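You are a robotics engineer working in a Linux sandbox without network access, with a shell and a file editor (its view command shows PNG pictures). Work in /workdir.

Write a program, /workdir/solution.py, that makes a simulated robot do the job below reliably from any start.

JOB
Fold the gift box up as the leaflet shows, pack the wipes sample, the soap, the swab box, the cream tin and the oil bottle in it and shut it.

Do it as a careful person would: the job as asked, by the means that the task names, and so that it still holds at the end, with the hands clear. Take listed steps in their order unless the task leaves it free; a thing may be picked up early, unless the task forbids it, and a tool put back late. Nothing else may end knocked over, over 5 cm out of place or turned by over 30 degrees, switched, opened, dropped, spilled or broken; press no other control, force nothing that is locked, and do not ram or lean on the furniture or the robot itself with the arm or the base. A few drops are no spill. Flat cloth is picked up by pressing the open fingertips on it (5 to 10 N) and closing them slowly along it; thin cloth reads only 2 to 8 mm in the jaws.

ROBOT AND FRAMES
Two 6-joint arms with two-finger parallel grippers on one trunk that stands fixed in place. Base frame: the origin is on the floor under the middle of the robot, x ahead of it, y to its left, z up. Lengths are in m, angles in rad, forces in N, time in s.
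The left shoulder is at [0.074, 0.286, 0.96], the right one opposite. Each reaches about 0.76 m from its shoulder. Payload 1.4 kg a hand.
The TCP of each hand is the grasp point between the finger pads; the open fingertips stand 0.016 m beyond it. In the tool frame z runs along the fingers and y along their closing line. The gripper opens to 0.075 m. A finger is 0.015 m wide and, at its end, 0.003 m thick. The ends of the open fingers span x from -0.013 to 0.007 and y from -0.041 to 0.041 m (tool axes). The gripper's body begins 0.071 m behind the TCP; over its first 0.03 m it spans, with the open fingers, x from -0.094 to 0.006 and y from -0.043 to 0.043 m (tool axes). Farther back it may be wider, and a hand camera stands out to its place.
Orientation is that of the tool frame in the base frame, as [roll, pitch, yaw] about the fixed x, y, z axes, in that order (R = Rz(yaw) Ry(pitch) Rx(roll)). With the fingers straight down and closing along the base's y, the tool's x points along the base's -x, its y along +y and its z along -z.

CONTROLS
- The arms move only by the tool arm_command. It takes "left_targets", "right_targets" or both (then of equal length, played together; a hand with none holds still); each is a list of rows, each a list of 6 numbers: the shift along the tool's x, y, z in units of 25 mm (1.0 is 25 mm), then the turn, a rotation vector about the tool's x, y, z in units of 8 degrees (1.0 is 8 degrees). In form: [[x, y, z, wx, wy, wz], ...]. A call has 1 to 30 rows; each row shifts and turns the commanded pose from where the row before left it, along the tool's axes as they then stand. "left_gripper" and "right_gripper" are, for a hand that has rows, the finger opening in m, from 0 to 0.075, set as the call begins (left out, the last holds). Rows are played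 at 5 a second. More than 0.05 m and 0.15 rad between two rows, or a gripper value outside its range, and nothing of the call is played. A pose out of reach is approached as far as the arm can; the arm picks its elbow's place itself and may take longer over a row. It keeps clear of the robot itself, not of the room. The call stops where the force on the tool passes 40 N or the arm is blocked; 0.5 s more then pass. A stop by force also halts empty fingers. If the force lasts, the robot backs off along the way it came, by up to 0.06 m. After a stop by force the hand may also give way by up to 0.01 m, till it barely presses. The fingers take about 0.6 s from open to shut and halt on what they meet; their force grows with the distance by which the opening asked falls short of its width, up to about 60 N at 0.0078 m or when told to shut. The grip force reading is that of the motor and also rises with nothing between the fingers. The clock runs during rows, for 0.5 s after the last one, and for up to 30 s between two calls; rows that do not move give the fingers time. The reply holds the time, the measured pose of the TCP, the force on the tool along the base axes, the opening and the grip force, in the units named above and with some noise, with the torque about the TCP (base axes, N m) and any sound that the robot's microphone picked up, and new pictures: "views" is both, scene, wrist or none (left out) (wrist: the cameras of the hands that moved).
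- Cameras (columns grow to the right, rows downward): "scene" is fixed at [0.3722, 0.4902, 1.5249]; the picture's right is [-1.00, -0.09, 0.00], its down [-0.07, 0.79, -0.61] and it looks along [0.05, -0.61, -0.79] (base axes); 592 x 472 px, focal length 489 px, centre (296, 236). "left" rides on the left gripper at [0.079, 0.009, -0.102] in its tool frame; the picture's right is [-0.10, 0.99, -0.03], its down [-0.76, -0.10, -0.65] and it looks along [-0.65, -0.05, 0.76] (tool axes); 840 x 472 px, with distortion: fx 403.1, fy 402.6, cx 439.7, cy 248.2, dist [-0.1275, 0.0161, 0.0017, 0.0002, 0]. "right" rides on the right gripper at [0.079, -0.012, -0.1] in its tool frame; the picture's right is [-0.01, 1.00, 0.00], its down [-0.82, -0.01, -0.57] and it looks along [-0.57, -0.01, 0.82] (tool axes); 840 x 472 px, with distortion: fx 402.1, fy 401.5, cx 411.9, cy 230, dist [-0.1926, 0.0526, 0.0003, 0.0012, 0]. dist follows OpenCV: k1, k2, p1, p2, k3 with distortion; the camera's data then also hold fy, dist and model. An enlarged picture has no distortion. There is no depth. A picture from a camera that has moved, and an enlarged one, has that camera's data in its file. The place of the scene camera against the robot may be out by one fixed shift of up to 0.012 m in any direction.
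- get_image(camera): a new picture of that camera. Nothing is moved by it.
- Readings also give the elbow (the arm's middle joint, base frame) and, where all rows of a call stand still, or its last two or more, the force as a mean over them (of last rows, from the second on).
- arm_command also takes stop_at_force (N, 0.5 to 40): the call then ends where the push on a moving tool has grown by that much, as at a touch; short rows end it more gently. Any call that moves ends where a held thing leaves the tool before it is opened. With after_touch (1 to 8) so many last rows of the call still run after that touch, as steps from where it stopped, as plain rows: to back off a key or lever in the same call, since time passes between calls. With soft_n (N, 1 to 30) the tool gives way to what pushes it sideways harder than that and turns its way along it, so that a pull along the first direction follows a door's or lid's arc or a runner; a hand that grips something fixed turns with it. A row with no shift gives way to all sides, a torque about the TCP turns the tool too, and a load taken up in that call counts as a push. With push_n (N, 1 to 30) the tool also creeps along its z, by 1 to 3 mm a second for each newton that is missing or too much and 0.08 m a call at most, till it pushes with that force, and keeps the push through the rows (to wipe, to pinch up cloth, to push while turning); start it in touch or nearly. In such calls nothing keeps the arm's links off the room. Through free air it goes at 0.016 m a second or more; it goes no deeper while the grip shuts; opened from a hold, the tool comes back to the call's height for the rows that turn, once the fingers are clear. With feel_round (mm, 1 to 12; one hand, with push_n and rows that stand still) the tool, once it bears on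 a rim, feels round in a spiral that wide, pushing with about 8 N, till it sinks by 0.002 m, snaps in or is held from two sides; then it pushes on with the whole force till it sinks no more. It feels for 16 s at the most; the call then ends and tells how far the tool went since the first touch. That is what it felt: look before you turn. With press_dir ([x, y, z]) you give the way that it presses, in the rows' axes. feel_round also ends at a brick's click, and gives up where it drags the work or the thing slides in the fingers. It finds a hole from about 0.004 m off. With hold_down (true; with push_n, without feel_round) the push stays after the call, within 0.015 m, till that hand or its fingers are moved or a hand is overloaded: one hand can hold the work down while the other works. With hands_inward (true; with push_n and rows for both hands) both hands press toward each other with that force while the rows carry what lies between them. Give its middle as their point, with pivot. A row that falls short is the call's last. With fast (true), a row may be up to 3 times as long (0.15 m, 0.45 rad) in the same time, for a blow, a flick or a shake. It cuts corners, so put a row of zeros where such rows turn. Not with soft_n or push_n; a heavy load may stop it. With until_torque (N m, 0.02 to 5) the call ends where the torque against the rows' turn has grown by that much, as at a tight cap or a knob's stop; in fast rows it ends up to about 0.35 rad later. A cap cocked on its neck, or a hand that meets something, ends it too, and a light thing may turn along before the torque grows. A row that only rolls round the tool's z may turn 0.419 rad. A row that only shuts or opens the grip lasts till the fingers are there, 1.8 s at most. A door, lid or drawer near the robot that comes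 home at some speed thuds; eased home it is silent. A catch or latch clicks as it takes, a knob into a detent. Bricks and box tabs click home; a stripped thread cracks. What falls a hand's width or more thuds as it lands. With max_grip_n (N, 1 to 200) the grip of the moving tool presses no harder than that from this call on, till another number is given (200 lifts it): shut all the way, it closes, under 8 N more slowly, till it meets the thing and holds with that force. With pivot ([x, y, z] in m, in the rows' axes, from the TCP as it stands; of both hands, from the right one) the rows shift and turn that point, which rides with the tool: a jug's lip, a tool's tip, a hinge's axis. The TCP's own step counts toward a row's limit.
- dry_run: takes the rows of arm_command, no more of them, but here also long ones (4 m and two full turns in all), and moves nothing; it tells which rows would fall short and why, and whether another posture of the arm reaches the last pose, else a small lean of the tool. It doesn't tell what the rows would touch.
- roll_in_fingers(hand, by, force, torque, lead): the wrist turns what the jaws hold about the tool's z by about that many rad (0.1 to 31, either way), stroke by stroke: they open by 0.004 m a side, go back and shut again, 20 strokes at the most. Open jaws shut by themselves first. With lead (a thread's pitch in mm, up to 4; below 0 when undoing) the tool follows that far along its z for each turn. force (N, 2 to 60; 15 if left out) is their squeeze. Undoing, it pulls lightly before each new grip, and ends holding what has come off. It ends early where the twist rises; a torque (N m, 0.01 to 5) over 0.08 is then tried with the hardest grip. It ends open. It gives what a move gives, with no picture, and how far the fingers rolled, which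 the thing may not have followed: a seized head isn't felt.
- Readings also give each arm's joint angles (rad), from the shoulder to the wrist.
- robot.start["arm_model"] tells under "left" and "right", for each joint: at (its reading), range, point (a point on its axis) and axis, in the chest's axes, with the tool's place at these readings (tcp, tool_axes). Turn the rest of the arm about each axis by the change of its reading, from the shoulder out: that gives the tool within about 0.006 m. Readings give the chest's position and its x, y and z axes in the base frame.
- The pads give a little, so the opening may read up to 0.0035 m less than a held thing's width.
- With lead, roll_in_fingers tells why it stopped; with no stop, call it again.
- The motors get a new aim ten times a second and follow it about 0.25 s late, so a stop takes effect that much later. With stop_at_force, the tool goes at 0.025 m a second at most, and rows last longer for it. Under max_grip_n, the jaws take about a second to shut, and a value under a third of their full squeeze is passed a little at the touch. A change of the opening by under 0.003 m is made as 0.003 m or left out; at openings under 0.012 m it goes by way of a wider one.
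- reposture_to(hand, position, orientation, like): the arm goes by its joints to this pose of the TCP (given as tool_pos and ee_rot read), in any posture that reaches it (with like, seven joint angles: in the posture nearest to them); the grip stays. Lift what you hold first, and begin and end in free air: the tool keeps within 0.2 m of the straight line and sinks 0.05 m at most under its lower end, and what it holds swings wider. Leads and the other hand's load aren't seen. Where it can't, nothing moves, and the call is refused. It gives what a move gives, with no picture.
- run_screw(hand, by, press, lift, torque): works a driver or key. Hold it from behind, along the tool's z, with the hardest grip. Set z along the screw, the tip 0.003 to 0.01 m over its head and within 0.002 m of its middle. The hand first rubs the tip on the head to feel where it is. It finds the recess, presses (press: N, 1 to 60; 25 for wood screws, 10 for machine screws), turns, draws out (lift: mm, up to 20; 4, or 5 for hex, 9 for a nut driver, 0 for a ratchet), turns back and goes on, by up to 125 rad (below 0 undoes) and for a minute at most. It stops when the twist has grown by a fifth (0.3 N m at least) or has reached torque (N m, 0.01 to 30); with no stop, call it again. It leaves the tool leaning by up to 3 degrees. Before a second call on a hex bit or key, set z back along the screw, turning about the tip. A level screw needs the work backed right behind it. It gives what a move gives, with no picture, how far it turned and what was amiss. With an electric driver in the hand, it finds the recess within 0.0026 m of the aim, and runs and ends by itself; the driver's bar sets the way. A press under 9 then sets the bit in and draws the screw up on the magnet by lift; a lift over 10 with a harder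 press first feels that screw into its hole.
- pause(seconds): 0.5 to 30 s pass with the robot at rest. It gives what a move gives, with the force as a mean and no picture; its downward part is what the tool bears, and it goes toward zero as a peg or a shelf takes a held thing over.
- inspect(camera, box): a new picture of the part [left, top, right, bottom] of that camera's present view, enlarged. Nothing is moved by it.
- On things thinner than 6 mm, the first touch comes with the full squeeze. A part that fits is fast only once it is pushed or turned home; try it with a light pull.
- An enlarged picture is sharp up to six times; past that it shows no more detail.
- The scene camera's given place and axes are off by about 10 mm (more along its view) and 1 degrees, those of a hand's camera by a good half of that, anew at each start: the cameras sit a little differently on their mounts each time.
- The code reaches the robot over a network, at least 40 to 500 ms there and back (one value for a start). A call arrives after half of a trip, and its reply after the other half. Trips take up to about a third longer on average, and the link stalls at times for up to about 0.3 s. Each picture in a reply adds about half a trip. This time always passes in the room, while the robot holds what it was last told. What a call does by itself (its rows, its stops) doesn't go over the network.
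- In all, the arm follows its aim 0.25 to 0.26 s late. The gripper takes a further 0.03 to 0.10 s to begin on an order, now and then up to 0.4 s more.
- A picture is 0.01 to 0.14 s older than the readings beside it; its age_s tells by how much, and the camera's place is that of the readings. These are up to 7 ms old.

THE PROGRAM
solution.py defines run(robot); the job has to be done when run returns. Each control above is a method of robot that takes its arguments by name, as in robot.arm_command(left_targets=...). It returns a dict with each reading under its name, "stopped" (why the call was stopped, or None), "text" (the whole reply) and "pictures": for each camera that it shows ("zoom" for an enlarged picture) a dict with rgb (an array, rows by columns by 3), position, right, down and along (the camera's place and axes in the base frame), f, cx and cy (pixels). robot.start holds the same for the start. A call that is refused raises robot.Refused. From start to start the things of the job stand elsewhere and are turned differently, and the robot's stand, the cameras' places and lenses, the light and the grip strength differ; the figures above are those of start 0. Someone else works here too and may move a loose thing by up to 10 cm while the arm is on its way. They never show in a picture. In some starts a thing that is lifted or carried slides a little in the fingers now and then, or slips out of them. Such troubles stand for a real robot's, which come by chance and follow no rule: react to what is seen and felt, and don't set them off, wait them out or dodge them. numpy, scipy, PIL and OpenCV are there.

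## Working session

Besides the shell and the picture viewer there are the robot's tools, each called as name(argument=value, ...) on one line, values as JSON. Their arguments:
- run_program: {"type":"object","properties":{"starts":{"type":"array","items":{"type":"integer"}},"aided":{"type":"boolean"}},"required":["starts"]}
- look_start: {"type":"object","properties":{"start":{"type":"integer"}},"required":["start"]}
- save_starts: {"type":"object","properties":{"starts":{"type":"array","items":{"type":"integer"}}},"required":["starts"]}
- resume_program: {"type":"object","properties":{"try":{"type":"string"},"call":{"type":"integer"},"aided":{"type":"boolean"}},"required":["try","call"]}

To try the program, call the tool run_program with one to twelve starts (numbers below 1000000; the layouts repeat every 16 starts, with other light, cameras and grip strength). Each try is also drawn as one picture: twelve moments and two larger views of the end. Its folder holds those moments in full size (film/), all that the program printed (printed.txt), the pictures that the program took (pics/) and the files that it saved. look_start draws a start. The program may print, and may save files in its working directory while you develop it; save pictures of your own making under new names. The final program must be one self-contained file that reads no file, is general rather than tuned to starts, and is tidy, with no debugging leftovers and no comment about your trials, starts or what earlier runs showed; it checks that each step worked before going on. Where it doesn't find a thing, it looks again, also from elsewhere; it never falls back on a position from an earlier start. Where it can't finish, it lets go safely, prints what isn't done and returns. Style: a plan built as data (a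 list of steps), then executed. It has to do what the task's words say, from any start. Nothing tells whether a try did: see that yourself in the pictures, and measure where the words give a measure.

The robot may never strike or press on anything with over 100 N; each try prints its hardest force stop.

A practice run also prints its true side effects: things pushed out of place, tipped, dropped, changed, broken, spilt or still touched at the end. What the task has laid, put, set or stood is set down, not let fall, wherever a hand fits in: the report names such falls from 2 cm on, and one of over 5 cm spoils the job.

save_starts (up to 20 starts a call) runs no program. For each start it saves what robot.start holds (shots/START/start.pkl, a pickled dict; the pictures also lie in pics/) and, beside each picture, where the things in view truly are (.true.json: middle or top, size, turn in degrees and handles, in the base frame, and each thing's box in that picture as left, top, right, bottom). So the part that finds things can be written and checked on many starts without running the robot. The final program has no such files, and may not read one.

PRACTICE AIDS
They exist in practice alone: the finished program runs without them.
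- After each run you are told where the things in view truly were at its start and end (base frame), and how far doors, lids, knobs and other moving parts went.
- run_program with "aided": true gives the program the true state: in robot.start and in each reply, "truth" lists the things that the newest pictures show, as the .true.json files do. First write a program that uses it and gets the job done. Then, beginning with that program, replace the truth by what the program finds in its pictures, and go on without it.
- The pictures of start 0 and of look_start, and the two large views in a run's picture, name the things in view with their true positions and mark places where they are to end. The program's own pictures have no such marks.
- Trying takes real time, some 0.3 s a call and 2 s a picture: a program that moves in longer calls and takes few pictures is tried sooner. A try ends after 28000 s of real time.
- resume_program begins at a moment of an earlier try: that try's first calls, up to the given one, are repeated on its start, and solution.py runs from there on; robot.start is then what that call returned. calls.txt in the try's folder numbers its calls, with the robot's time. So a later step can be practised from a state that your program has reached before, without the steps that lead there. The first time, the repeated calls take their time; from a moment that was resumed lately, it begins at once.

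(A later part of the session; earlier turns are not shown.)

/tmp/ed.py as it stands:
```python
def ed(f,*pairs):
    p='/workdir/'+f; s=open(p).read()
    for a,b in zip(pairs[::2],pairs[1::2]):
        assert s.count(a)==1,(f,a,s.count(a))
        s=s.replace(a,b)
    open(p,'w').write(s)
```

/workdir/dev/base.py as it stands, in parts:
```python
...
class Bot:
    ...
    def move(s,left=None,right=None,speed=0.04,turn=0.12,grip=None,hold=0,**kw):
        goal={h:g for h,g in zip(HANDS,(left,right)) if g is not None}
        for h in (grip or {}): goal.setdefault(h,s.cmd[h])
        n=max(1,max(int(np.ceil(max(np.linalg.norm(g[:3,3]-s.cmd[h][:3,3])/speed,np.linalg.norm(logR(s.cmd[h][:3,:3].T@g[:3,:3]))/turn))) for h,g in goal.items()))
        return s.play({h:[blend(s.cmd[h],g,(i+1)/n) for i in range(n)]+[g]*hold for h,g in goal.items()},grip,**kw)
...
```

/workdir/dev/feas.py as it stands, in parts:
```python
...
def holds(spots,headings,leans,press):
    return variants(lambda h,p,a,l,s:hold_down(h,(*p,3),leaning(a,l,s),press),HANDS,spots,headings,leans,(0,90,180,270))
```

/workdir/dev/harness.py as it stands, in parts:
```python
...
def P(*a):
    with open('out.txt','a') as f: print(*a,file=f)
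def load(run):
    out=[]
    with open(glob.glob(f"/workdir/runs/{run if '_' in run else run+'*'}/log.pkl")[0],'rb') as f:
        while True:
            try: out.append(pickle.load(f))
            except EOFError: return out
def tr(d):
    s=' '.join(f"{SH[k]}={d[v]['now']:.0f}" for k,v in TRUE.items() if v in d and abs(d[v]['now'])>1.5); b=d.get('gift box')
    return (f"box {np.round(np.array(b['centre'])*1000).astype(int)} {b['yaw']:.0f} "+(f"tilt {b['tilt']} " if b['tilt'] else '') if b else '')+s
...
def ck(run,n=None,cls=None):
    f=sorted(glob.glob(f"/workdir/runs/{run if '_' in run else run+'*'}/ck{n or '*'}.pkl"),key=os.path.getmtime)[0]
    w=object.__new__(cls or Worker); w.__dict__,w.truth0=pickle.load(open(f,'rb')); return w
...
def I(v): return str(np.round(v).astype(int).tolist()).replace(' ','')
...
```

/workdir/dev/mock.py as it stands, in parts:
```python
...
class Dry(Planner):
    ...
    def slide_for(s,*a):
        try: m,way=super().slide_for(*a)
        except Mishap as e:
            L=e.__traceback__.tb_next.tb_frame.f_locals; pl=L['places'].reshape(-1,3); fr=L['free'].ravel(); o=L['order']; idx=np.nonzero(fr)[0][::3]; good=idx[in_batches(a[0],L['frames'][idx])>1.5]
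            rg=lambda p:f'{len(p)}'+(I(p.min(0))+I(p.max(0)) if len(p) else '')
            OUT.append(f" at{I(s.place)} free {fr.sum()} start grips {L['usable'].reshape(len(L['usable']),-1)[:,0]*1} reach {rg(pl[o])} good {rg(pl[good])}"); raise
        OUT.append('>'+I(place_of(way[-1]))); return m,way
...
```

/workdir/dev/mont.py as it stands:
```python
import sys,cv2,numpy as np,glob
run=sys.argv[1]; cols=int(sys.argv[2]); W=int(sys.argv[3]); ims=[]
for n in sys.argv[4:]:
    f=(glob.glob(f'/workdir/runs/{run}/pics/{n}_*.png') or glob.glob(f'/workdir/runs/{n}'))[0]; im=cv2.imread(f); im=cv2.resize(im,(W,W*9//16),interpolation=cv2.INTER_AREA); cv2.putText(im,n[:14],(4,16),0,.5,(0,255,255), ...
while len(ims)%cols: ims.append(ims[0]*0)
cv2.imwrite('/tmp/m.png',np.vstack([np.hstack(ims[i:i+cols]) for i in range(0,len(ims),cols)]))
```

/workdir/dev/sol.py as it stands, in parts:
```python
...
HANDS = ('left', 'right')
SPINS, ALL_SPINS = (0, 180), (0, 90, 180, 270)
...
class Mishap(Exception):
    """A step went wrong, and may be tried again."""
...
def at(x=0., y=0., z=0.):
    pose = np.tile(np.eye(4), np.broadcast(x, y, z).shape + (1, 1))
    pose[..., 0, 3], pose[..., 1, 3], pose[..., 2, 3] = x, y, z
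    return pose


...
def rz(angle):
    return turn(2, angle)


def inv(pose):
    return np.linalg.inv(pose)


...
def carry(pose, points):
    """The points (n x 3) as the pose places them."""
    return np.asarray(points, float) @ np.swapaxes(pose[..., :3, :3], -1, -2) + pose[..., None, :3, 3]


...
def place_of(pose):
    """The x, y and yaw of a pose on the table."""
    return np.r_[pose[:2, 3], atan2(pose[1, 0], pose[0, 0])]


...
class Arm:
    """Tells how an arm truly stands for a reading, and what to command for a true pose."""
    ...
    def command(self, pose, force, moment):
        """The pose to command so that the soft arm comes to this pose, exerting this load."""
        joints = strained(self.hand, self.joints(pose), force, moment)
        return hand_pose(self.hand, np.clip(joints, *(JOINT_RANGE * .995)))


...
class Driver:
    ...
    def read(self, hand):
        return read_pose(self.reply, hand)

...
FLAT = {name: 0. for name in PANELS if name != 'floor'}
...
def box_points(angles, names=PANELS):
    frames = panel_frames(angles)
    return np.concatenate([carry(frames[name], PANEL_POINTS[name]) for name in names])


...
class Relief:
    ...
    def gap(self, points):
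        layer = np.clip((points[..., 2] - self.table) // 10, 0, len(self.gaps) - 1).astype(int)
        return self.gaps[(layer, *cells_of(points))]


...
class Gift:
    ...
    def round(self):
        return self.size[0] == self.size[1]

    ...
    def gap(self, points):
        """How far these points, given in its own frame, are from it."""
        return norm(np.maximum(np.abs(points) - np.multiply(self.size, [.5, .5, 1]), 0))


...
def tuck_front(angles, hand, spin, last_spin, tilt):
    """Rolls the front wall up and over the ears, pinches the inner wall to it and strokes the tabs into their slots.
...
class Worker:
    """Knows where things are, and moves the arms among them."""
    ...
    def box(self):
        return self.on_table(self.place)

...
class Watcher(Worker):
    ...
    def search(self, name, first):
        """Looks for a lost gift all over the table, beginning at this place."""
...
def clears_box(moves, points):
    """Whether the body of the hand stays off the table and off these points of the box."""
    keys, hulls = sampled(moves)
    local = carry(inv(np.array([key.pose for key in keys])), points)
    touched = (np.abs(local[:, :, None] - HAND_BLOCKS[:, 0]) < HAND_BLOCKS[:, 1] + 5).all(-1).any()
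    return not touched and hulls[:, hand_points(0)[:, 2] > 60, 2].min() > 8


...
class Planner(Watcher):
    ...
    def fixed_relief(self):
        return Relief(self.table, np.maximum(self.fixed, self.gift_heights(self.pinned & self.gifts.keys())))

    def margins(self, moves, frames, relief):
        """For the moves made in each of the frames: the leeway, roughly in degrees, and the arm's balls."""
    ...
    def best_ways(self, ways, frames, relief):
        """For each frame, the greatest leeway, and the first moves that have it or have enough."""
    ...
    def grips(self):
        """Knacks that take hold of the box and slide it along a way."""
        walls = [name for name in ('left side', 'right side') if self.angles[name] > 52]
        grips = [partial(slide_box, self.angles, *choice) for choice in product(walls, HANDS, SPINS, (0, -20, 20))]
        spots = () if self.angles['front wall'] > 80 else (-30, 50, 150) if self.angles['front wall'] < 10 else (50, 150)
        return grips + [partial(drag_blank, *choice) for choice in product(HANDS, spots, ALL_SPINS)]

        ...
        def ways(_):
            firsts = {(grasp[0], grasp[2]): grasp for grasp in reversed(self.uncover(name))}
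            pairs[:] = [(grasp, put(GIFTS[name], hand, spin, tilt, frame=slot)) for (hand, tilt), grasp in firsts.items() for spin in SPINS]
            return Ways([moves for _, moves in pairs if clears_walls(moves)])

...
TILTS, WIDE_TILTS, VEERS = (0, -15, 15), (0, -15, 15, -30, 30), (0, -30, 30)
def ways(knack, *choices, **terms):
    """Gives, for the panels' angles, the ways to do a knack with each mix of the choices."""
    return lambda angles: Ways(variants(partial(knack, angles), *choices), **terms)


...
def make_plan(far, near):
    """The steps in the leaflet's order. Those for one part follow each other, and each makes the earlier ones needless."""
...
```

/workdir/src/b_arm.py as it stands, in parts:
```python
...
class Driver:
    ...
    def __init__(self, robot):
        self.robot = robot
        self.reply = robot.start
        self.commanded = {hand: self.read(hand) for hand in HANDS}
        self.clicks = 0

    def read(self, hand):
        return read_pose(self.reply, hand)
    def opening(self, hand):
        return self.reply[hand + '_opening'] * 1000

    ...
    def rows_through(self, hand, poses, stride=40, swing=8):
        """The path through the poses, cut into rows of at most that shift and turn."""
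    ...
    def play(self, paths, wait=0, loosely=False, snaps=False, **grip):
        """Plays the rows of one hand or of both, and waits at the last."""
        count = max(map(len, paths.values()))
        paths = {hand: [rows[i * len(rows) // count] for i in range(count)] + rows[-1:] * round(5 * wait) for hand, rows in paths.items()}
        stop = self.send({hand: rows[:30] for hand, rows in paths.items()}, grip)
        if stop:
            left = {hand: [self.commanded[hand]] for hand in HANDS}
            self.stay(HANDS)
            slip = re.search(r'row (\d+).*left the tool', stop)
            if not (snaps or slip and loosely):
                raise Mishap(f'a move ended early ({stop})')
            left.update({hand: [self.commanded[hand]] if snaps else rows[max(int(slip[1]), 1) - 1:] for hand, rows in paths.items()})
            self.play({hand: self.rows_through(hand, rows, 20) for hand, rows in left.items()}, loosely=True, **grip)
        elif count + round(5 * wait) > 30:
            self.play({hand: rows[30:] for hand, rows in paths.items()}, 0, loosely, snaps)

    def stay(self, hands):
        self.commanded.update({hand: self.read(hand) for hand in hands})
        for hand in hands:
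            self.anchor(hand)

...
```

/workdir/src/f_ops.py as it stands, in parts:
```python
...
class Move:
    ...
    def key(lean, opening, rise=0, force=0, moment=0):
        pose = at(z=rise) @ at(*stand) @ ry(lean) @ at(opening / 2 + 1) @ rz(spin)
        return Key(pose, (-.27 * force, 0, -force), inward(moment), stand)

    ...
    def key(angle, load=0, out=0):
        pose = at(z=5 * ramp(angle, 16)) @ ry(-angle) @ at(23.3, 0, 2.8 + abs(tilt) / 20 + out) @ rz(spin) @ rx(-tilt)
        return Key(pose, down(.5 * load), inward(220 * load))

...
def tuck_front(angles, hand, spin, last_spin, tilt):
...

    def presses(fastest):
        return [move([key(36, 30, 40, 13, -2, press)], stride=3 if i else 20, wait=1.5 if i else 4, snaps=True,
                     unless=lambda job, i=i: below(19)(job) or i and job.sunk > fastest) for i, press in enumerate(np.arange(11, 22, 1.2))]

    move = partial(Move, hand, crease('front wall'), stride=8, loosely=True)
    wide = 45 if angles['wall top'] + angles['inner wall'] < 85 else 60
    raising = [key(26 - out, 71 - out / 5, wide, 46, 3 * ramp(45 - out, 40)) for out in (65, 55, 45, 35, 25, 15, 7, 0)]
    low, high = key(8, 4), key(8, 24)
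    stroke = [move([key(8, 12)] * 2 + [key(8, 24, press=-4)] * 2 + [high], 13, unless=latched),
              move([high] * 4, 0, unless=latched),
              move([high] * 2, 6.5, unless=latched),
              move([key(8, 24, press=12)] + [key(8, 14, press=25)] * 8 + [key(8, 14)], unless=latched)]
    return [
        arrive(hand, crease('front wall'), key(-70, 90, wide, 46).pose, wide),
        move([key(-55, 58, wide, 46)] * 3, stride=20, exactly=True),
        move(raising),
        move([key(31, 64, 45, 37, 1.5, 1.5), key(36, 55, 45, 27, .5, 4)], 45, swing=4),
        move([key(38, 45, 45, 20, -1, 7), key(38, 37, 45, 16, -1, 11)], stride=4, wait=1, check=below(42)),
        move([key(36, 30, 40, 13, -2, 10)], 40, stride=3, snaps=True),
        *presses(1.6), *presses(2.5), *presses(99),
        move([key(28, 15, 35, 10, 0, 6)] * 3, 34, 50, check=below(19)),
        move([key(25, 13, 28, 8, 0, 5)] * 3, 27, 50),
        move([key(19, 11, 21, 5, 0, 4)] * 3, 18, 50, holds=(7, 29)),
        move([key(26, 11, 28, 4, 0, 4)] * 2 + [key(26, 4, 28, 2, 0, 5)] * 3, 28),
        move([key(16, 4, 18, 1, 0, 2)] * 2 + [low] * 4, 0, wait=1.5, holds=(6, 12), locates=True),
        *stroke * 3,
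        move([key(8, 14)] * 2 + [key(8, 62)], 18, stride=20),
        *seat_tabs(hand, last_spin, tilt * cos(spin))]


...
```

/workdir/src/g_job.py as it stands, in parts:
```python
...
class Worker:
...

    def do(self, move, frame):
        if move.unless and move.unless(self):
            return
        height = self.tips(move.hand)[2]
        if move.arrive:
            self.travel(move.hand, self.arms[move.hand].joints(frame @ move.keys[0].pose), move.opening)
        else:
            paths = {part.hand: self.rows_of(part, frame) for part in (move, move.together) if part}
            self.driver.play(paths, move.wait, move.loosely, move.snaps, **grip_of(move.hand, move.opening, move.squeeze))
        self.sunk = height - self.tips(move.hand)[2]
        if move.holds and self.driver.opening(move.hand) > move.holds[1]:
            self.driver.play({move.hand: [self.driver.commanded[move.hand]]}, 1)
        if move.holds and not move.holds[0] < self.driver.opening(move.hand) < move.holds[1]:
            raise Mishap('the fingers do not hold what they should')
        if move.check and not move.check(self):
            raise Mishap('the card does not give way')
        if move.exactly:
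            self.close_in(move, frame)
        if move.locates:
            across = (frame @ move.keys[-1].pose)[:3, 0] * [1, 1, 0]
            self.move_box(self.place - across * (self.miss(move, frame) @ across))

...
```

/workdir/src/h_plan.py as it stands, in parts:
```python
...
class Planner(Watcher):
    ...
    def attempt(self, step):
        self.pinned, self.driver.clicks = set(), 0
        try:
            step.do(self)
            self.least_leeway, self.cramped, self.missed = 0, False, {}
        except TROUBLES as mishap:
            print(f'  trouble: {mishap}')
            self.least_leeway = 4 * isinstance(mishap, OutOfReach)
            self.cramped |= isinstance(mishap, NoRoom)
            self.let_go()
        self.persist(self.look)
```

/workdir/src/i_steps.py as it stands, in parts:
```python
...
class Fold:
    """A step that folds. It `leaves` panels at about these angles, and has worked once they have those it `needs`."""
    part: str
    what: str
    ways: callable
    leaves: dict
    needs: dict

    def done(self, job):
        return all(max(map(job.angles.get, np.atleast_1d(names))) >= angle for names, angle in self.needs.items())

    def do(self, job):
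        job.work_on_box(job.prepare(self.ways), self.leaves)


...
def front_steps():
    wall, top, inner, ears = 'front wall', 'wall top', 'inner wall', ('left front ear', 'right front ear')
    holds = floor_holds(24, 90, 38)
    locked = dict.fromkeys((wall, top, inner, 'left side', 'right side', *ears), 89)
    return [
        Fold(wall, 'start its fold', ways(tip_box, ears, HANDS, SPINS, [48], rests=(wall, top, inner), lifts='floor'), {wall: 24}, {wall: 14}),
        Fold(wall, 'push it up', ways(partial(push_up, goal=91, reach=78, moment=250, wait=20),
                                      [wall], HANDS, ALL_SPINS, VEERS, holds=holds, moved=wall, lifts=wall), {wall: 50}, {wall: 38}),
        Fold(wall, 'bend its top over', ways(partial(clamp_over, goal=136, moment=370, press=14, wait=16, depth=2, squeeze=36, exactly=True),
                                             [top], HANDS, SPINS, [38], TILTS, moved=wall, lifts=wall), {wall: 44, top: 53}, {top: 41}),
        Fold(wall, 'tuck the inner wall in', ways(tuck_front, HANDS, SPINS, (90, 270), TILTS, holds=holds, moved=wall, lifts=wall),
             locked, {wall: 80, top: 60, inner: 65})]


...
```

View /tmp/m.png

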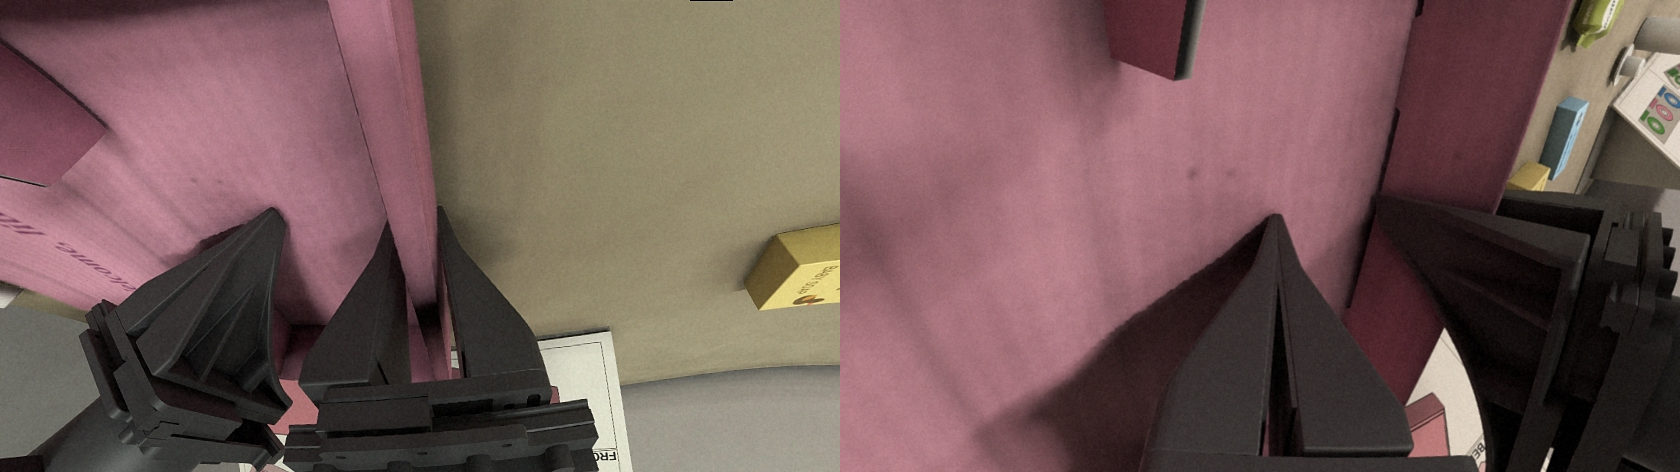

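```bash
cd /workdir && cat dev/mock.py; cat > /tmp/nr.py <<'E'
import sys; sys.path.insert(0,'/workdir/dev')
from harness import *
for run in ('084_start68','083_start52','082_start36'):
  for fw in ((52,60,57),(89,88,91)):
    w=ck(run,None,Planner); w.views=w.sightings=[]; w.cramped=False
    w.place=place_of(w.fix@at(458,136)@rz(136)); A=dict.fromkeys(FLAT,88.); A.update({'back wall':17,'lid':0,'flap':63,'left wing':98,'right wing':98},**dict(zip(('front wall','wall top','inner wall'),fw))); w.angles=A
    step=[s for s in make_plan(*HANDS) if s.part=='back wall'][0]; W=step.ways(A); R=w.fixed_relief(); t=time.time()
    try:
        m,way=w.slide_for(lambda f:w.best_ways(W,f,R)[0],R); print(run,fw,m[0].hand,I(place_of(way[-1])),round(time.time()-t))
    except NoRoom as e: print(run,fw,e,round(time.time()-t))
    print(' gap',R.gap(carry(w.box,box_points(A))).min(),'grips',[round(w.margins(g([at()]),w.box[None],R)[0][0]) for g in w.grips() if clears_box(g([at()]),box_points(A))])
E
python /tmp/nr.py; sed -n 845,900p runs/089_start116/calls.txt | awk '{printf "%s:%s:%s ", $1,$2,substr($4,1,3)}'
```

```text
"""planning only: python mock.py RUN[@call] ..."""
import sys; sys.path.insert(0,'/workdir/dev')
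from harness import *
import harness
OUT=[]; sol.print=lambda t:OUT.append(t) if t.startswith('  ') else None
class Dry(Planner):
    def do(s,m,frame):
        for p in (m,m.together):
            if p: s.driver.commanded[p.hand]=s.rows_of(p,frame)[-1]
    def travel(s,hand,goal,*a,**k): s.driver.commanded[hand]=hand_pose(hand,goal)
    def look(s):
        if len(s.expected)==2 and all('ear' in k for k in s.expected):
            h=min(HANDS,key=lambda h:s.driver.commanded[h][2,3]); y=(inv(s.box)@s.driver.commanded[h])[1,3]; s.expected={k:17 for k in s.expected if ('back' in k)==(y>0)}
        s.angles.update(s.expected); s.expected={}; s.park(); s.move_box(s.place+s.chance.normal(0,[5,5,2]))
    def confirm(s,*a): pass
    def confirm_box(s,*a): pass
    def let_go(s): pass
    def slide_for(s,*a):
        try: m,way=super().slide_for(*a)
        except Mishap as e:
            L=e.__traceback__.tb_next.tb_frame.f_locals; pl=L['places'].reshape(-1,3); fr=L['free'].ravel(); o=L['order']; idx=np.nonzero(fr)[0][::3]; good=idx[in_batches(a[0],L['frames'][idx])>1.5]
            rg=lambda p:f'{len(p)}'+(I(p.min(0))+I(p.max(0)) if len(p) else '')
            OUT.append(f" at{I(s.place)} free {fr.sum()} start grips {L['usable'].reshape(len(L['usable']),-1)[:,0]*1} reach {rg(pl[o])} good {rg(pl[good])}"); raise
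        OUT.append('>'+I(place_of(way[-1]))); return m,way
    def put_aside(s,name,k,**kw): a=s.gifts[name]; super().put_aside(name,k,**kw); OUT.append(' '+name[:3]+(f'PIN{len(s.grasps(name))}'+I(a) if name in s.pinned else I(s.gifts[name][:2])))
    def uncover(s,name):
        try: return super().uncover(name)
        except Mishap: OUT.append(f' gift{I(s.gifts[name])} box{I(s.place)} {len(s.grasps(name,s.fixed_relief()))} pin{s.pinned}'); raise
    def attempt(s,step): OUT.append('|'+SH.get(step.part,step.part[:5])); super().attempt(step)
def fresh(r,cls):
    w=ck(*r.split('@'),cls=cls)
    if not hasattr(w,'gifts'):
        w.expected={}; w.pinned=set()
        for v in w.views+list(w.lenses.values()): v.opening=75; v.cast=np.zeros(3,np.float32); v.other_arm=arm_balls(OTHER[v.hand],PARKED[OTHER[v.hand]])
    f=f'/tmp/map_{r}.pkl'
    if os.path.exists(f) and os.path.getmtime(f)>os.path.getmtime('/workdir/src/e_room.py'): w.support,w.fixed,w.gifts=pickle.load(open(f,'rb'))
    elif '@' not in r: w.map_table(); pickle.dump((w.support,w.fixed,w.gifts),open(f,'wb'))
    w.least_leeway=0; w.missed={}; w.cramped=False; w.trims={h:np.zeros(3) for h in HANDS}
    return w
if __name__=='__main__':
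  for r in sys.argv[1:]:
    w=fresh(r,Dry); w.park(); OUT[:]=[r,I(w.place)]; t=time.time()
    try: OUT.append(str(execute(w,plan_of(w))))
    except Lost: OUT.append('LOST')
    print(''.join(OUT),f'{time.time()-t:.0f}s',__import__('resource').getrusage(0).ru_maxrss//1000,flush=True)
084_start68 (52, 60, 57) there is no room for it 9
 gap 4.775 grips [-23, -3, -49, -43, -76, -19, -54, -54, -127, -108, -283, -24, 15, 15, 15, 3, 14, -12, -116, -291, -32, -51, -50, -136, 15, -48, 15, 15, 15, -64, 15, -54, -21, -63, -18, 14, 15, 15]
084_start68 (89, 88, 91) left [455,154,136] 3
 gap 23.243 grips [-23, -3, -49, -43, -76, -19, -54, -54, -127, -108, -283, -24, 15, 15, 15, 3, 14, -12, -116, -291, -32, -51, -50, -136]
083_start52 (52, 60, 57) there is no room for it 18
 gap 0.0 grips [-22, -2, -49, -42, -76, -18, -54, -54, -127, -108, -282, -24, 15, 15, 15, 2, 13, -13, -117, -291, -33, -50, -49, -136, 15, -47, 15, 15, 15, -63, 15, -54, -21, -63, -18, 14, 15, 15]
083_start52 (89, 88, 91) left [435,94,166] 3
 gap 20.539501 grips [-22, -2, -49, -42, -76, -18, -54, -54, -127, -108, -282, -24, 15, 15, 15, 2, 13, -13, -117, -291, -33, -50, -49, -136]
082_start36 (52, 60, 57) there is no room for it 7
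 gap 6.8465 grips [-23, -3, -50, -44, -77, -20, -54, -54, -129, -109, -285, -25, 15, 15, 15, 2, 13, -13, -119, -293, -34, -50, -49, -138, 15, -47, 15, 15, 15, -63, 15, -55, -23, -63, -19, 14, 15, 15]
082_start36 (89, 88, 91) left [455,155,136] 3
 gap 23.875 grips [-23, -3, -50, -44, -77, -20, -54, -54, -129, -109, -285, -25, 15, 15, 15, 2, 13, -13, -119, -293, -34, -50, -49, -138]
845:1918.0:arm 846:1918.9:rep 847:1919.1:get 848:1919.4:get 849:1923.8:arm 850:1924.7:rep 851:1927.1:arm 852:1928.0:rep 853:1928.2:get 854:1928.5:get 855:1940.3:arm 856:1941.2:rep 857:1945.8:arm 858:1946.7:rep 859:1946.8:get 860:1950.7:arm 861:1952.4:arm 862:1953.8:arm 863:1955.1:arm 864:1956.5:arm 865:1957.9:arm 866:1959.3:arm 867:1960.7:arm 868:1967.4:arm 869:1974.1:arm 870:1980.8:arm 871:1982.3:arm 872:1984.0:arm 873:1987.4:arm 874:1991.1:arm 875:1991.9:rep 876:1997.2:arm 877:1998.0:rep 878:1998.2:get 879:1998.5:get 880:2010.2:arm 881:2011.1:rep 882:2012.7:arm 883:2013.6:rep 884:2013.8:get 885:2014.1:get 886:2024.3:arm 887:2025.2:rep 888:2027.0:arm 889:2027.9:rep 890:2028.1:get 891:2028.4:get 892:2039.1:arm 893:2040.0:rep 894:2041.6:arm 895:2042.5:rep 896:2042.7:get 897:2043.0:get 898:2054.4:arm 899:2055.2:rep 900:2057.9:arm 
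```

```bash
cd /workdir && cat > /tmp/sl.py <<'E'
import sys; sys.path.insert(0,'/workdir/dev')
from harness import *
from collections import Counter
C=Counter(); H=Counter()
for d in sorted(glob.glob('/workdir/runs/08[2-7]_*/log.pkl')):
    k=0
    for e in load(d.split('/')[3]):
        if 'heard' in e['r']: H[e['name'],str(e['r']['heard'])]+=1
        if e['name']=='arm_command':
            if e['r']['stopped']: k+=1
            elif k: C[k]+=1; k=0
print(C,H)
E
python /tmp/sl.py; for f in runs/089_*/calls.txt; do awk '{printf "%s", substr($4,1,1)}' $f | grep -o "\(arr\)\+" | awk '{printf "%d ", length($0)/3}'; echo; done; grep -h " 42 [lr] d" runs/08[67]_*/out.txt | cut -c1-80 | awk '{print $1,$7,$8,$6}' | tr '\n' ';'
```

```text
Counter({1: 34, 2: 1}) Counter({('arm_command', 'click, click'): 38, ('arm_command', 'thud'): 2})
1 
1 
1 1 
3 
36 
1 


537 o8.5 g57 F[0,0,0];499 o8.5 g51 F[0,-1,0];487 o8.6 g38 F[1,1,-1];597 o8.5 g40 F[0,-1,-2];540 o8.5 g49 F[-1,-2,0];521 o8.4 g53 F[-1,-2,1];613 o8.4 g53 F[0,-1,-1];512 o8.6 g28 F[0,1,1];537 o8.6 g51 F[-1,-1,1];496 o8.4 g56 F[-1,-1,0];574 o8.4 g46 F[-1,1,-2];617 o8.4 g55 F[0,-1,0];848 o8.4 g43 F[0,0,1];535 o8.5 g57 F[-1,-2,0];509 o8.4 g58 F[0,-1,-1];471 o8.5 g43 F[0,1,1];530 o8.4 g58 F[0,0,-3];
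```

```bash
cd /workdir && python - <<'E'
import sys; sys.path.insert(0,'dev')
from ed import ed
ed('src/b_arm.py','''        self.clicks = 0

''','''        self.clicks = self.stops_in_a_row = 0

''','''        """Plays the rows of one hand or of both, and waits at the last."""
''','''        """Plays the rows of one hand or of both, and waits at the last.

        After a stop that is allowed, both hands take up their loads again; one whose hold keeps slipping stays where it is.
        """
''','''        if stop:
            left = {hand: [self.commanded[hand]] for hand in HANDS}
            self.stay(HANDS)
            slip = re.search(r'row (\\d+).*left the tool', stop)
            if not (snaps or slip and loosely):
                raise Mishap(f'a move ended early ({stop})')
            left.update({hand: [self.commanded[hand]] if snaps else rows[max(int(slip[1]), 1) - 1:] for hand, rows in paths.items()})
            self.play({hand: self.rows_through(hand, rows, 20) for hand, rows in left.items()}, loosely=True, **grip)
''','''        self.stops_in_a_row = self.stops_in_a_row + 1 if stop else 0
        if stop:
            rest = {hand: [self.commanded[hand]] for hand in HANDS}
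            self.stay(HANDS)
            slip = re.search(r'row (\\d+).*left the tool', stop)
            if not (snaps or slip and loosely) or self.stops_in_a_row > 10:
                raise Mishap(f'a move ended early ({stop})')
            for hand, rows in paths.items():
                stays = snaps or self.stops_in_a_row > 3 and hand + ' hand' in stop
                rest[hand] = [self.commanded[hand]] if stays else rows[max(int(slip[1]), 1) - 1:]
            self.play({hand: self.rows_through(hand, rows, 20) for hand, rows in rest.items()}, loosely=True, **grip)
''')
ed('src/g_job.py','''        if move.holds and self.driver.opening(move.hand) > move.holds[1]:
            self.driver.play({move.hand: [self.driver.commanded[move.hand]]}, 1)
        if move.holds and not move.holds[0] < self.driver.opening(move.hand) < move.holds[1]:
            raise Mishap('the fingers do not hold what they should')
''','''        if move.holds:
            self.await_hold(move.hand, *move.holds)
''','''    def do(self, move, frame):
''','''    def await_hold(self, hand, least, most):
        """Gives the fingers time for as long as they still close, and checks their opening."""
        former = np.inf
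        while most < self.driver.opening(hand) < former - .3:
            former = self.driver.opening(hand)
            self.driver.play({hand: [self.driver.commanded[hand]]}, 1)
        if not least < self.driver.opening(hand) <= most:
            raise Mishap('the fingers do not hold what they should')

    def do(self, move, frame):
''')
ed('src/f_ops.py','''        move([key(26, 11, 28, 4, 0, 4)] * 2 + [key(26, 4, 28, 2, 0, 5)] * 3, 28),
        move([key(16, 4, 18, 1, 0, 2)] * 2 + [low] * 4, 0, wait=1.5, holds=(6, 12), locates=True),
''','''        move([key(26, 11, 28, 4, 0, 4)] * 2 + [key(26, 4, 28, 2, 0, 5)] * 3, 28),
        move([key(16, 4, 18, 1, 0, 2)] * 2 + [low] * 4, 0, wait=1.5),
        *bite * 3,
        move([low], holds=(6, 12), locates=True),
''','''    stroke = [move(''','''    bite = [move([low], wait=5, unless=pinched),
            move([key(20, 4, 28, 1, 0, 4)] * 3, 28, unless=pinched),
            move([key(14, 4, 18, 1, 0, 2)] * 2 + [key(8, 4, press=-4)] * 4, 0, wait=2, unless=pinched)]
    stroke = [move(''','''    def presses(fastest):
''','''    def pinched(job):
        return job.driver.opening(hand) < 10

    def presses(fastest):
''')
ed('src/h_plan.py','''        self.pinned, self.driver.clicks = set(), 0
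''','''        self.pinned = set()
        if self.angles['front wall'] < 70:
            self.driver.clicks = 0
''')
ed('src/i_steps.py','''    """A step that folds. It `leaves` panels at about these angles, and has worked once they have those it `needs`."""
''','''    """A step that folds. It `leaves` panels at about these angles, and has worked once they have those it `needs` and `check` is met."""
''','''    needs: dict

    def done(self, job):
        return all(max(map(job.angles.get, np.atleast_1d(names))) >= angle for names, angle in self.needs.items())
''','''    needs: dict
    check: callable = None

    def done(self, job):
        folded = all(max(map(job.angles.get, np.atleast_1d(names))) >= angle for names, angle in self.needs.items())
        return folded and (not self.check or self.check(job))
''','''locked, {wall: 80, top: 60, inner: 65})]''','''locked, {wall: 80, top: 50, inner: 50}, latched)]''')
E
dev/build; sed -n 1,200p src/ef_track.py
```

```text
# ---------------------------------------------------------------- the folded box in pictures
# A state of the box is its x, y and yaw, then the angles of its panels.

def make_edges():
    """Points along the cut edges and creases: their panel, the panel beyond or else -1, their place and outward normal."""
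    columns = []
    for i, (name, panel) in enumerate(PANELS.items()):
        points, normals = along_edges(panel.outline, 9, 2.5)
        beyond = np.full(len(points), -1)
        for j, (key, other) in enumerate(PANELS.items()):
            if other.parent == name or key == panel.parent:
                beyond[((points + normals + [0, 0, 1]) @ bounds(other.outline).T < 0).all(1)] = j
        points[(points[:, 1] < -157) & (np.abs(np.abs(points[:, 0]) - 67) < 17), 1] = BLANK[:, 1].min()
        columns.append([column[beyond < i] for column in (np.full(len(points), i), beyond, points, normals)])
    return [np.concatenate(column) for column in zip(*columns)]


EDGE_PANELS, EDGE_BEYOND, EDGE_POINTS, EDGE_NORMALS = make_edges()


def edge_points(frames):
    own = frames[..., EDGE_PANELS, :3, :]
    return own[..., 0] * EDGE_POINTS[:, :1] + own[..., 1] * EDGE_POINTS[:, 1:2] + own[..., 3]


@dataclass
class Edges:
    """The edge points in sight. `clarity` tells how clear an edge shows at each of some `steps` across it from the `pixels`."""
    chosen: np.ndarray
    pixels: np.ndarray
    steps: np.ndarray
    weights: np.ndarray
    clarity: np.ndarray

    @property
    def cut(self):
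        return EDGE_BEYOND[self.chosen] < 0

    @property
    def backing(self):
        return np.clip(self.clarity.max(1) / .35 - 1.1, -1, 1)


class Sight:
    """Compares a view with the box, wherever its panels are placed."""

    def __init__(self, view, probes):
        self.view, self.eye, self.shift = view, view.pose[:3, 3], np.zeros(2)
        self.image = np.dstack([card_level(view), view.brightness()])
        votes = np.clip(sample(cv2.blur(self.image[..., 0], (3, 3)), view.project(probes)) / .08, -1, 1)
        shown = ~np.isnan(votes) & ~behind_robot(view, probes)
        self.probes, self.votes = self.eye + 9 * (probes[shown] - self.eye), votes[shown]

    def overlap(self, frames):
        return self.votes @ behind_panels(self.eye, self.probes, frames)

    def edges(self, frames, reach):
        points = edge_points(frames)
        chosen = np.flatnonzero(~behind_panels(self.eye, points, frames) & ~behind_robot(self.view, points))
        points, own, cut = points[chosen], frames[EDGE_PANELS[chosen], :3], EDGE_BEYOND[chosen] < 0
        normals = (own[..., :3] * EDGE_NORMALS[chosen, None]).sum(2)
        ups, distances = np.array([own[..., 2], frames[EDGE_BEYOND[chosen], :3, 2] * ~cut[:, None]]), norm(self.eye - points)
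        facing = ((self.eye - points) * ups).sum(2) / distances
        rounding = facing[0] * facing[1] < 0
        face_shown = np.clip((np.abs(facing[0]) - .07) / .1, ~cut, 1)
        cut_shown = np.clip(((self.eye - points) * normals).sum(1) / distances / .3 - 1, 0, cut)
        points = points + HALF_BOARD * (np.sign(facing)[..., None] * ups).sum(0) * np.where(cut, 1, .8 * ~rounding)[:, None]
        pixels, ahead = self.view.project(np.array([points, points + np.cross(ups[0], normals)]))
        lengths, scales = norm(ahead - pixels), self.view.focal[0] / distances
        out = (ahead - pixels)[:, ::-1] * [-1, 1] * (np.sign(facing[0]) / lengths)[:, None]
        pixels, steps = pixels + self.shift + out * (HALF_BOARD * scales * rounding)[:, None], out * np.maximum(.7 * scales, 1)[:, None]
        card, light = sample(self.image, pixels[:, None] + steps[:, None] * np.arange(-reach - 2, reach + 3)[:, None]).T
        drop, change = card[:-4] + card[1:-3] - card[3:-1] - card[4:], np.abs(light[1:-3] - light[3:-1])
        on_card = np.clip(np.minimum(card[:-4], card[4:]) / .1, 0, 1)
        clarity = (np.maximum(drop, drop * (face_shown - 1)) / .5 + np.minimum(change / .25, .8) * on_card * (1 - .5 * cut_shown)).T
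        weights = np.minimum(lengths, 1.3) * np.maximum(face_shown, .6 * cut_shown)
        good = ~np.isnan(clarity).any(1) & ((ups[0] * ups[1]).sum(1) < cos(25))
        return Edges(*(column[good] for column in (chosen, pixels, steps, weights, clarity)))

    def match(self, frames):
        """Grows with the card that is covered and the edges that are met, each once; edges that are missing lower it."""
        edges = self.edges(frames, 2)
        gains = edges.weights * edges.backing
        patches = np.int32(np.abs(edges.pixels + edges.steps * (edges.clarity.argmax(1)[:, None] - 2)) // 12 @ [1, 100])
        return (.3 * self.overlap(frames) + np.minimum(np.bincount(patches, np.maximum(gains, 0)), 1).sum()
                + np.minimum(gains, 0) @ np.where(edges.cut, 1, .3))


SHIFTS = np.pad(sorted(product((0, -1, 1), (0, -1, 1), (0, -.4, .4)), key=norm), ((0, 0), (0, len(FLAT))))
KIN = np.array([[any(hangs_on(name, root) and hangs_on(other, root) for root in FLAT) for name in FLAT] for other in FLAT])


class BoxFit:
    """Seeks the state of the box that agrees with some views, beginning at likely ones, of which the first is the likeliest."""

    def __init__(self, views, table, likely, chance, scatter=35):
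        self.table, self.likely = table, np.array(likely)
        self.worked = np.ptp(self.likely, axis=0)[3:] > 0
        self.spreads = np.r_[20, 20, 10, np.select([self.worked, KIN @ self.worked], [6, 2.5], .8)]
        probes = chance.normal(chance.choice(edge_points(self.frames(self.likely)).reshape(-1, 3), 2500), scatter)
        self.sights = [Sight(view, probes) for view in views]

    def frames(self, states):
        x, y, yaw, *angles = np.moveaxis(states, -1, 0)
        return placed_panels(at(x, y, self.table) @ rz(yaw), dict(zip(FLAT, angles)))

    def surprise(self, states):
        return np.abs(states - np.clip(states, self.likely.min(0), self.likely.max(0)))[..., 3:]

    def rating(self, states, measure=Sight.match):
        doubt = np.minimum(self.surprise(states), 15) @ self.spreads[3:] ** -.7 + np.abs(states - self.likely[0])[:, 3:].sum(1) / 20
        return [sum(measure(sight, frames) for sight in self.sights) for frames in self.frames(states)] - doubt

    def slid(self, state):
        """The state, slid to where the box covers most card."""
        for step in (24, 8, 3):
            for _ in range(8):
                best = self.rating(state + step * SHIFTS, Sight.overlap).argmax()
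                state = state + step * SHIFTS[best]
                if not best:
                    break
        return state

    def swung(self, state, index):
        """The state with one of its angles at its best."""
        states = np.tile(state, (47, 1))
        states[:, index] = (state[index] + 2) % 3 - 2 + 3 * np.arange(len(states))
        return states[self.rating(states).argmax()]

    def polished(self, state):
        """The state whose edges lie best on those seen, and the spreads that are left. Each view may shift a little."""
        start, count, views = state, len(state), len(self.sights)
        stiffness = np.r_[self.spreads + np.r_[0, 0, 0, self.surprise(state) / 4], [2.5] * 2 * views] ** -2.
        for sight in self.sights:
            sight.shift = np.zeros(2)
        for reach in (8, 5, 3):
            frames = self.frames(state + .1 * np.eye(count + 1, count, -1))
            points, across, columns = edge_points(frames), np.arange(-reach, reach + 1), []
            for sight, own in zip(self.sights, np.eye(views)):
                edges = sight.edges(frames[0], reach)
                peak = (edges.clarity * (1 - .4 * (across / reach) ** 2)).argmax(1)
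                around = edges.clarity ** 2 * (np.abs(across - across[peak, None]) < 2) + 1e-9
                out = edges.steps / norm(edges.steps)[:, None] ** 2
                moved = (sight.view.project(points[:, edges.chosen]) * out).sum(-1)
                columns.append((np.c_[np.nan_to_num(10 * (moved[1:] - moved[0]).T), np.kron(own, out)], around @ across / around.sum(1),
                                edges.weights * np.clip(edges.clarity.max(1) - .3, 0, .7)))
            rows, offsets, weights = map(np.concatenate, zip(*columns))
            change, back = np.zeros(len(stiffness)), np.concatenate([start - state, *(-sight.shift for sight in self.sights)])
            for scale in reach / np.arange(1, 5):
                weighted = rows.T * weights / (1 + ((offsets - rows @ change) / scale) ** 2) / 3
                covariance = inv(weighted @ rows + np.diag(stiffness))
                change = covariance @ (weighted @ offsets + stiffness * back)
            state = state + change[:count]
            for sight, shift in zip(self.sights, change[count:].reshape(-1, 2)):
                sight.shift += shift
        return state, np.sqrt(np.diag(covariance)[:count])

    def edges(self, state):
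        return [sight.edges(self.frames(state), 2) for sight in self.sights]

    def doubtful(self, state):
        """The panels whose cut edges are partly not to be seen where they should be."""
        balance = sum(np.bincount(EDGE_PANELS[edges.chosen], edges.weights * edges.cut * (edges.backing - .3), len(PANELS))
                      for edges in self.edges(state))
        return [name for name, value in zip(PANELS, balance) if value < -2]

    def agreement(self, state):
        """1 where all edges in sight are to be seen, -1 where none are."""
        weights, backing = map(np.concatenate, zip(*(
            (edges.weights * np.where(edges.cut, 1, .3), edges.backing) for edges in self.edges(state))))
        return weights @ backing / (weights.sum() + 3)

    def settled(self, state):
        """The rating, the state and its spreads, once no panel swings to a better angle."""
        state, spreads = self.polished(self.slid(state))
        for _ in range(3):
            former, doubtful = state, self.doubtful(state)
            for i, name in enumerate(FLAT):
                if self.worked[i] or any(hangs_on(other, name) for other in doubtful):
                    state = self.swung(state, 3 + i)
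            state, spreads = self.polished(self.slid(state) if np.abs(state - former).max() > 10 else state)
            if np.abs(state - former).max() < 3:
                break
        return self.rating(state[None])[0], state, spreads

    def best(self):
        """How well the best state agrees with the views, that state, and whether all in it is plain to see and no surprise."""
        _, state, _ = max(map(self.settled, np.unique(self.likely, axis=0)), key=lambda found: found[0])
        state, spreads = self.polished(state)
        return self.agreement(state), state, self.surprise(state).max() < 9 and not self.doubtful(state) and min(spreads[3:][self.worked], default=0) < 3

    def roughly(self):
        """The place, far around the likely ones and at any yaw, where the box covers most card."""
        moves = np.pad(list(product(range(-160, 161, 40), range(-160, 161, 40), range(-180, 180, 20))), ((0, 0), (0, len(FLAT))))
        states = self.likely.mean(0) + moves
        states = np.array([self.slid(state) for state in states[np.argsort(-self.rating(states, Sight.overlap))[:10]]])
        return states[self.rating(states, Sight.overlap).argmax(), :3]
```

```bash
cd /workdir && cat > solution.py <<'E'
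import sys; sys.path.insert(0,'/workdir/dev')
from harness import *
def show(r,tag=''):
    P(tag,r.get('stopped'),*[r.get(k) for k in ('left_tool_pos','left_ft_force','left_opening','left_grip_force')],tr({t['name']:t for t in r.get('truth') or []}))
def run(robot):
    w=Worker(robot); d=w.driver; d.stay(HANDS)
    d.play({'right':d.rows_through('right',[Arm('right').command(d.read('right'),np.array([0,0,-16]),np.zeros(3))],20)},loosely=True); show(d.reply)
    H=d.read('left')
    for spin,tilt in product(SPINS,TILTS):
        m=tuck_front(dict(FLAT),'left',spin,90,tilt); i=[k for k,x in enumerate(m) if x.locates][0]; F=H@inv(m[i].keys[-1].pose)
        if F[2,2]>.99 and F[0,0]<0: break
    P(spin,tilt,F); w.table=F[2,3]; w.place=place_of(F)
    for x in m[i-8:i+1]:
        if not (x.unless and x.unless(w)): w.do(x,F); show(d.reply,x.opening)
    for x in m[i+1:i+13]:
        if not (x.unless and x.unless(w)): w.do(x,F); show(d.reply,d.clicks)
E
```

```text
(no output)
```

resume_program(try="089_start116", call=659, aided=true)

```text
start 116: the program ran to its end; ended at 1500 s after 7 calls; force stops 0; side effects: gift is still touched; gift left back ear is still touched; picture: runs/093_start116/film.png
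truly, at the start (base frame, m): gift box middle [0.336, 0.264, 0.748], turned 76.0 degrees; wipes sample middle [0.553, 0.061, 0.758], turned 102.0 degrees; gift box inside top [0.334, 0.265, 0.75], turned 76.0 degrees; soap middle [0.461, 0.046, 0.757], turned -105.0 degrees; swab box middle [0.346, 0.05, 0.756], turned 135.0 degrees; cream tin middle [0.505, -0.052, 0.756], turned -154.0 degrees; oil bottle middle [0.393, -0.085, 0.756], turned 21.0 degrees; gift box back wall middle [0.252, 0.286, 0.748], turned to -0.0 degrees (shut 90.0, open 0.0); gift box front wall middle [0.42, 0.243, 0.748], turned to -0.1 degrees (shut 90.0, open 0.0); gift box wall top middle [0.445, 0.237, 0.748], turned to 0.0 degrees (shut 90.0, open 0.0); gift box right side middle [0.372, 0.404, 0.748], turned to -0.0 degrees (shut 90.0, open 0.0); gift box inner wall middle [0.47, 0.23, 0.748], turned to 0.0 degrees (shut 90.0, open 0.0); gift box right back ear middle [0.288, 0.425, 0.748], turned to 0.0 degrees (shut 90.0, open 0.0); gift box left side middle [0.301, 0.124, 0.748], turned to -0.0 degrees (shut 90.0, open 0.0); gift box right front ear middle [0.458, 0.382, 0.748], turned to -0.0 degrees (shut 90.0, open 0.0); gift box lid middle [0.173, 0.306, 0.748], turned to 0.1 degrees (shut 90.0, open 0.0)
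truly, at the end (base frame, m): gift box middle [0.403, 0.208, 0.748], turned 173.0 degrees; wipes sample middle [0.315, 0.497, 0.758], turned 174.0 degrees; gift box inside top [0.402, 0.206, 0.75], turned 173.0 degrees; soap middle [0.478, 0.473, 0.757], turned 13.0 degrees; swab box middle [0.434, 0.538, 0.756], turned -173.0 degrees; cream tin middle [0.303, -0.112, 0.756], turned -138.0 degrees; oil bottle middle [0.393, -0.085, 0.756], turned 21.0 degrees; gift box wall top middle [0.41, 0.268, 0.794], turned to 80.9 degrees (shut 90.0, open 0.0); gift box inner wall middle [0.41, 0.265, 0.772], turned to 98.1 degrees (shut 90.0, open 0.0); gift box front wall middle [0.41, 0.272, 0.771], turned to 89.4 degrees (shut 90.0, open 0.0); gift box back wall middle [0.392, 0.122, 0.748], turned to 0.0 degrees (shut 90.0, open 0.0); gift box right back ear middle [0.3, 0.161, 0.771], turned to 94.4 degrees (shut 90.0, open 0.0); gift box right side middle [0.281, 0.223, 0.771], turned to 88.7 degrees (shut 90.0, open 0.0); gift box left back ear middle [0.49, 0.136, 0.77], turned to 90.5 degrees (shut 90.0, open 0.0); gift box left side middle [0.523, 0.193, 0.771], turned to 90.5 degrees (shut 90.0, open 0.0); gift box lid middle [0.382, 0.041, 0.748], turned to -0.0 degrees (shut 90.0, open 0.0)
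truly, parts that move: gift box back wall turns from 90 (shut) to 0 (open) degrees: -0 at the start, -0.2 to -0 on the way, 0 at the end; gift box front wall turns from 90 (shut) to 0 (open) degrees: -0.1 at the start, -0.1 to 89.8 on the way, 89.4 at the end; gift box wall top turns from 90 (shut) to 0 (open) degrees: 0 at the start, 0 to 80.9 on the way, 80.9 at the end; gift box right side turns from 90 (shut) to 0 (open) degrees: -0 at the start, -0 to 90 on the way, 88.7 at the end; gift box inner wall turns from 90 (shut) to 0 (open) degrees: 0 at the start, 0 to 108.6 on the way, 98.1 at the end; gift box right back ear turns from 90 (shut) to 0 (open) degrees: 0 at the start, 0 to 94.5 on the way, 94.4 at the end; gift box left side turns from 90 (shut) to 0 (open) degrees: -0 at the start, -0 to 90.7 on the way, 90.5 at the end; gift box right front ear turns from 90 (shut) to 0 (open) degrees: -0 at the start, -0 to -0 on the way, -0 at the end
```

```bash
cd /workdir && cut -c1-170 runs/093_start116/out.txt
```

```text
 None [0.398, 0.2704, 0.7663] [0.2, -1.1, 1.7] 0.0103 51.2 box [402 208 748] 173 fw=90 wt=70 iw=108 ls=91 lbe=90 rs=90 rbe=94
0 15 [[ -1.   -0.1   0.  393.5]
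 [  0.1  -1.    0.1 208.4]
 [  0.    0.1   1.  748.7]
 [  0.    0.    0.    1. ]]
28 None [0.3946, 0.2695, 0.7641] [1.1, -0.3, 1.7] 0.0283 0.0 box [402 208 748] 173 fw=90 wt=70 iw=108 ls=91 lbe=91 rs=90 rbe=94
0 None [0.3958, 0.271, 0.7658] [-0.2, -3.5, -1.8] 0.009 50.9 box [403 207 748] 173 fw=90 wt=72 iw=109 ls=91 lbe=90 rs=90 rbe=94
None None [0.3954, 0.2709, 0.7654] [1.0, -2.7, 1.5] 0.009 51.4 box [403 208 748] 173 fw=90 wt=72 iw=108 ls=91 lbe=90 rs=90 rbe=94
2 None [0.4005, 0.2708, 0.7894] [-0.2, 0.5, 0.4] 0.013 0.0 box [403 208 748] 173 fw=89 wt=81 iw=98 ls=90 lbe=90 rs=89 rbe=94
```

```bash
cd /workdir && cat > dev/ends.py <<'E'
"""ends.py RUNGLOB: for each try, the look before the last step and the last two pictures, cropped round the card"""
import sys,cv2,numpy as np,glob,re
rows=[]
for d in sorted(glob.glob(f'/workdir/runs/{sys.argv[1]}')):
    fs=sorted(glob.glob(d+'/pics/*.png'),key=lambda f:int(f.split('/')[-1].split('_')[0])); ns=[int(f.split('/')[-1].split('_')[0]) for f in fs]
    k=max(i for i in range(1,len(ns)) if ns[i]-ns[i-1]>14)
    row=[]
    for f in (fs[k-3],fs[k-2],fs[-2],fs[-1]):
        im=cv2.imread(f); L=np.log(im+4.); m=cv2.morphologyEx(np.uint8(L[...,0]+L[...,2]-2*L[...,1]>.35),cv2.MORPH_OPEN,np.ones((7,7)))
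        n,lab,st,c=cv2.connectedComponentsWithStats(m)
        x,y,w,h=st[1+st[1:,4].argmax(),:4] if n>1 else (0,0,840,472); s=max(w/4,h/3)*1.1
        M=np.float32([[100/s,0,200-(x+w/2)*100/s],[0,100/s,150-(y+h/2)*100/s]])*.55; im=cv2.warpAffine(cv2.GaussianBlur(im,(0,0),.6),M,(220,165)); row.append(im)
    cv2.putText(row[0],d.split('start')[-1],(3,14),0,.5,(0,255,255),1); rows.append(np.hstack(row))
if len(rows)%2: rows.append(rows[0]*0)
cv2.imwrite('/tmp/m.png',np.vstack([np.hstack(rows[i:i+2]) for i in range(0,len(rows),2)]))
E
python dev/ends.py '089_*'
```

```text
(no output)
```

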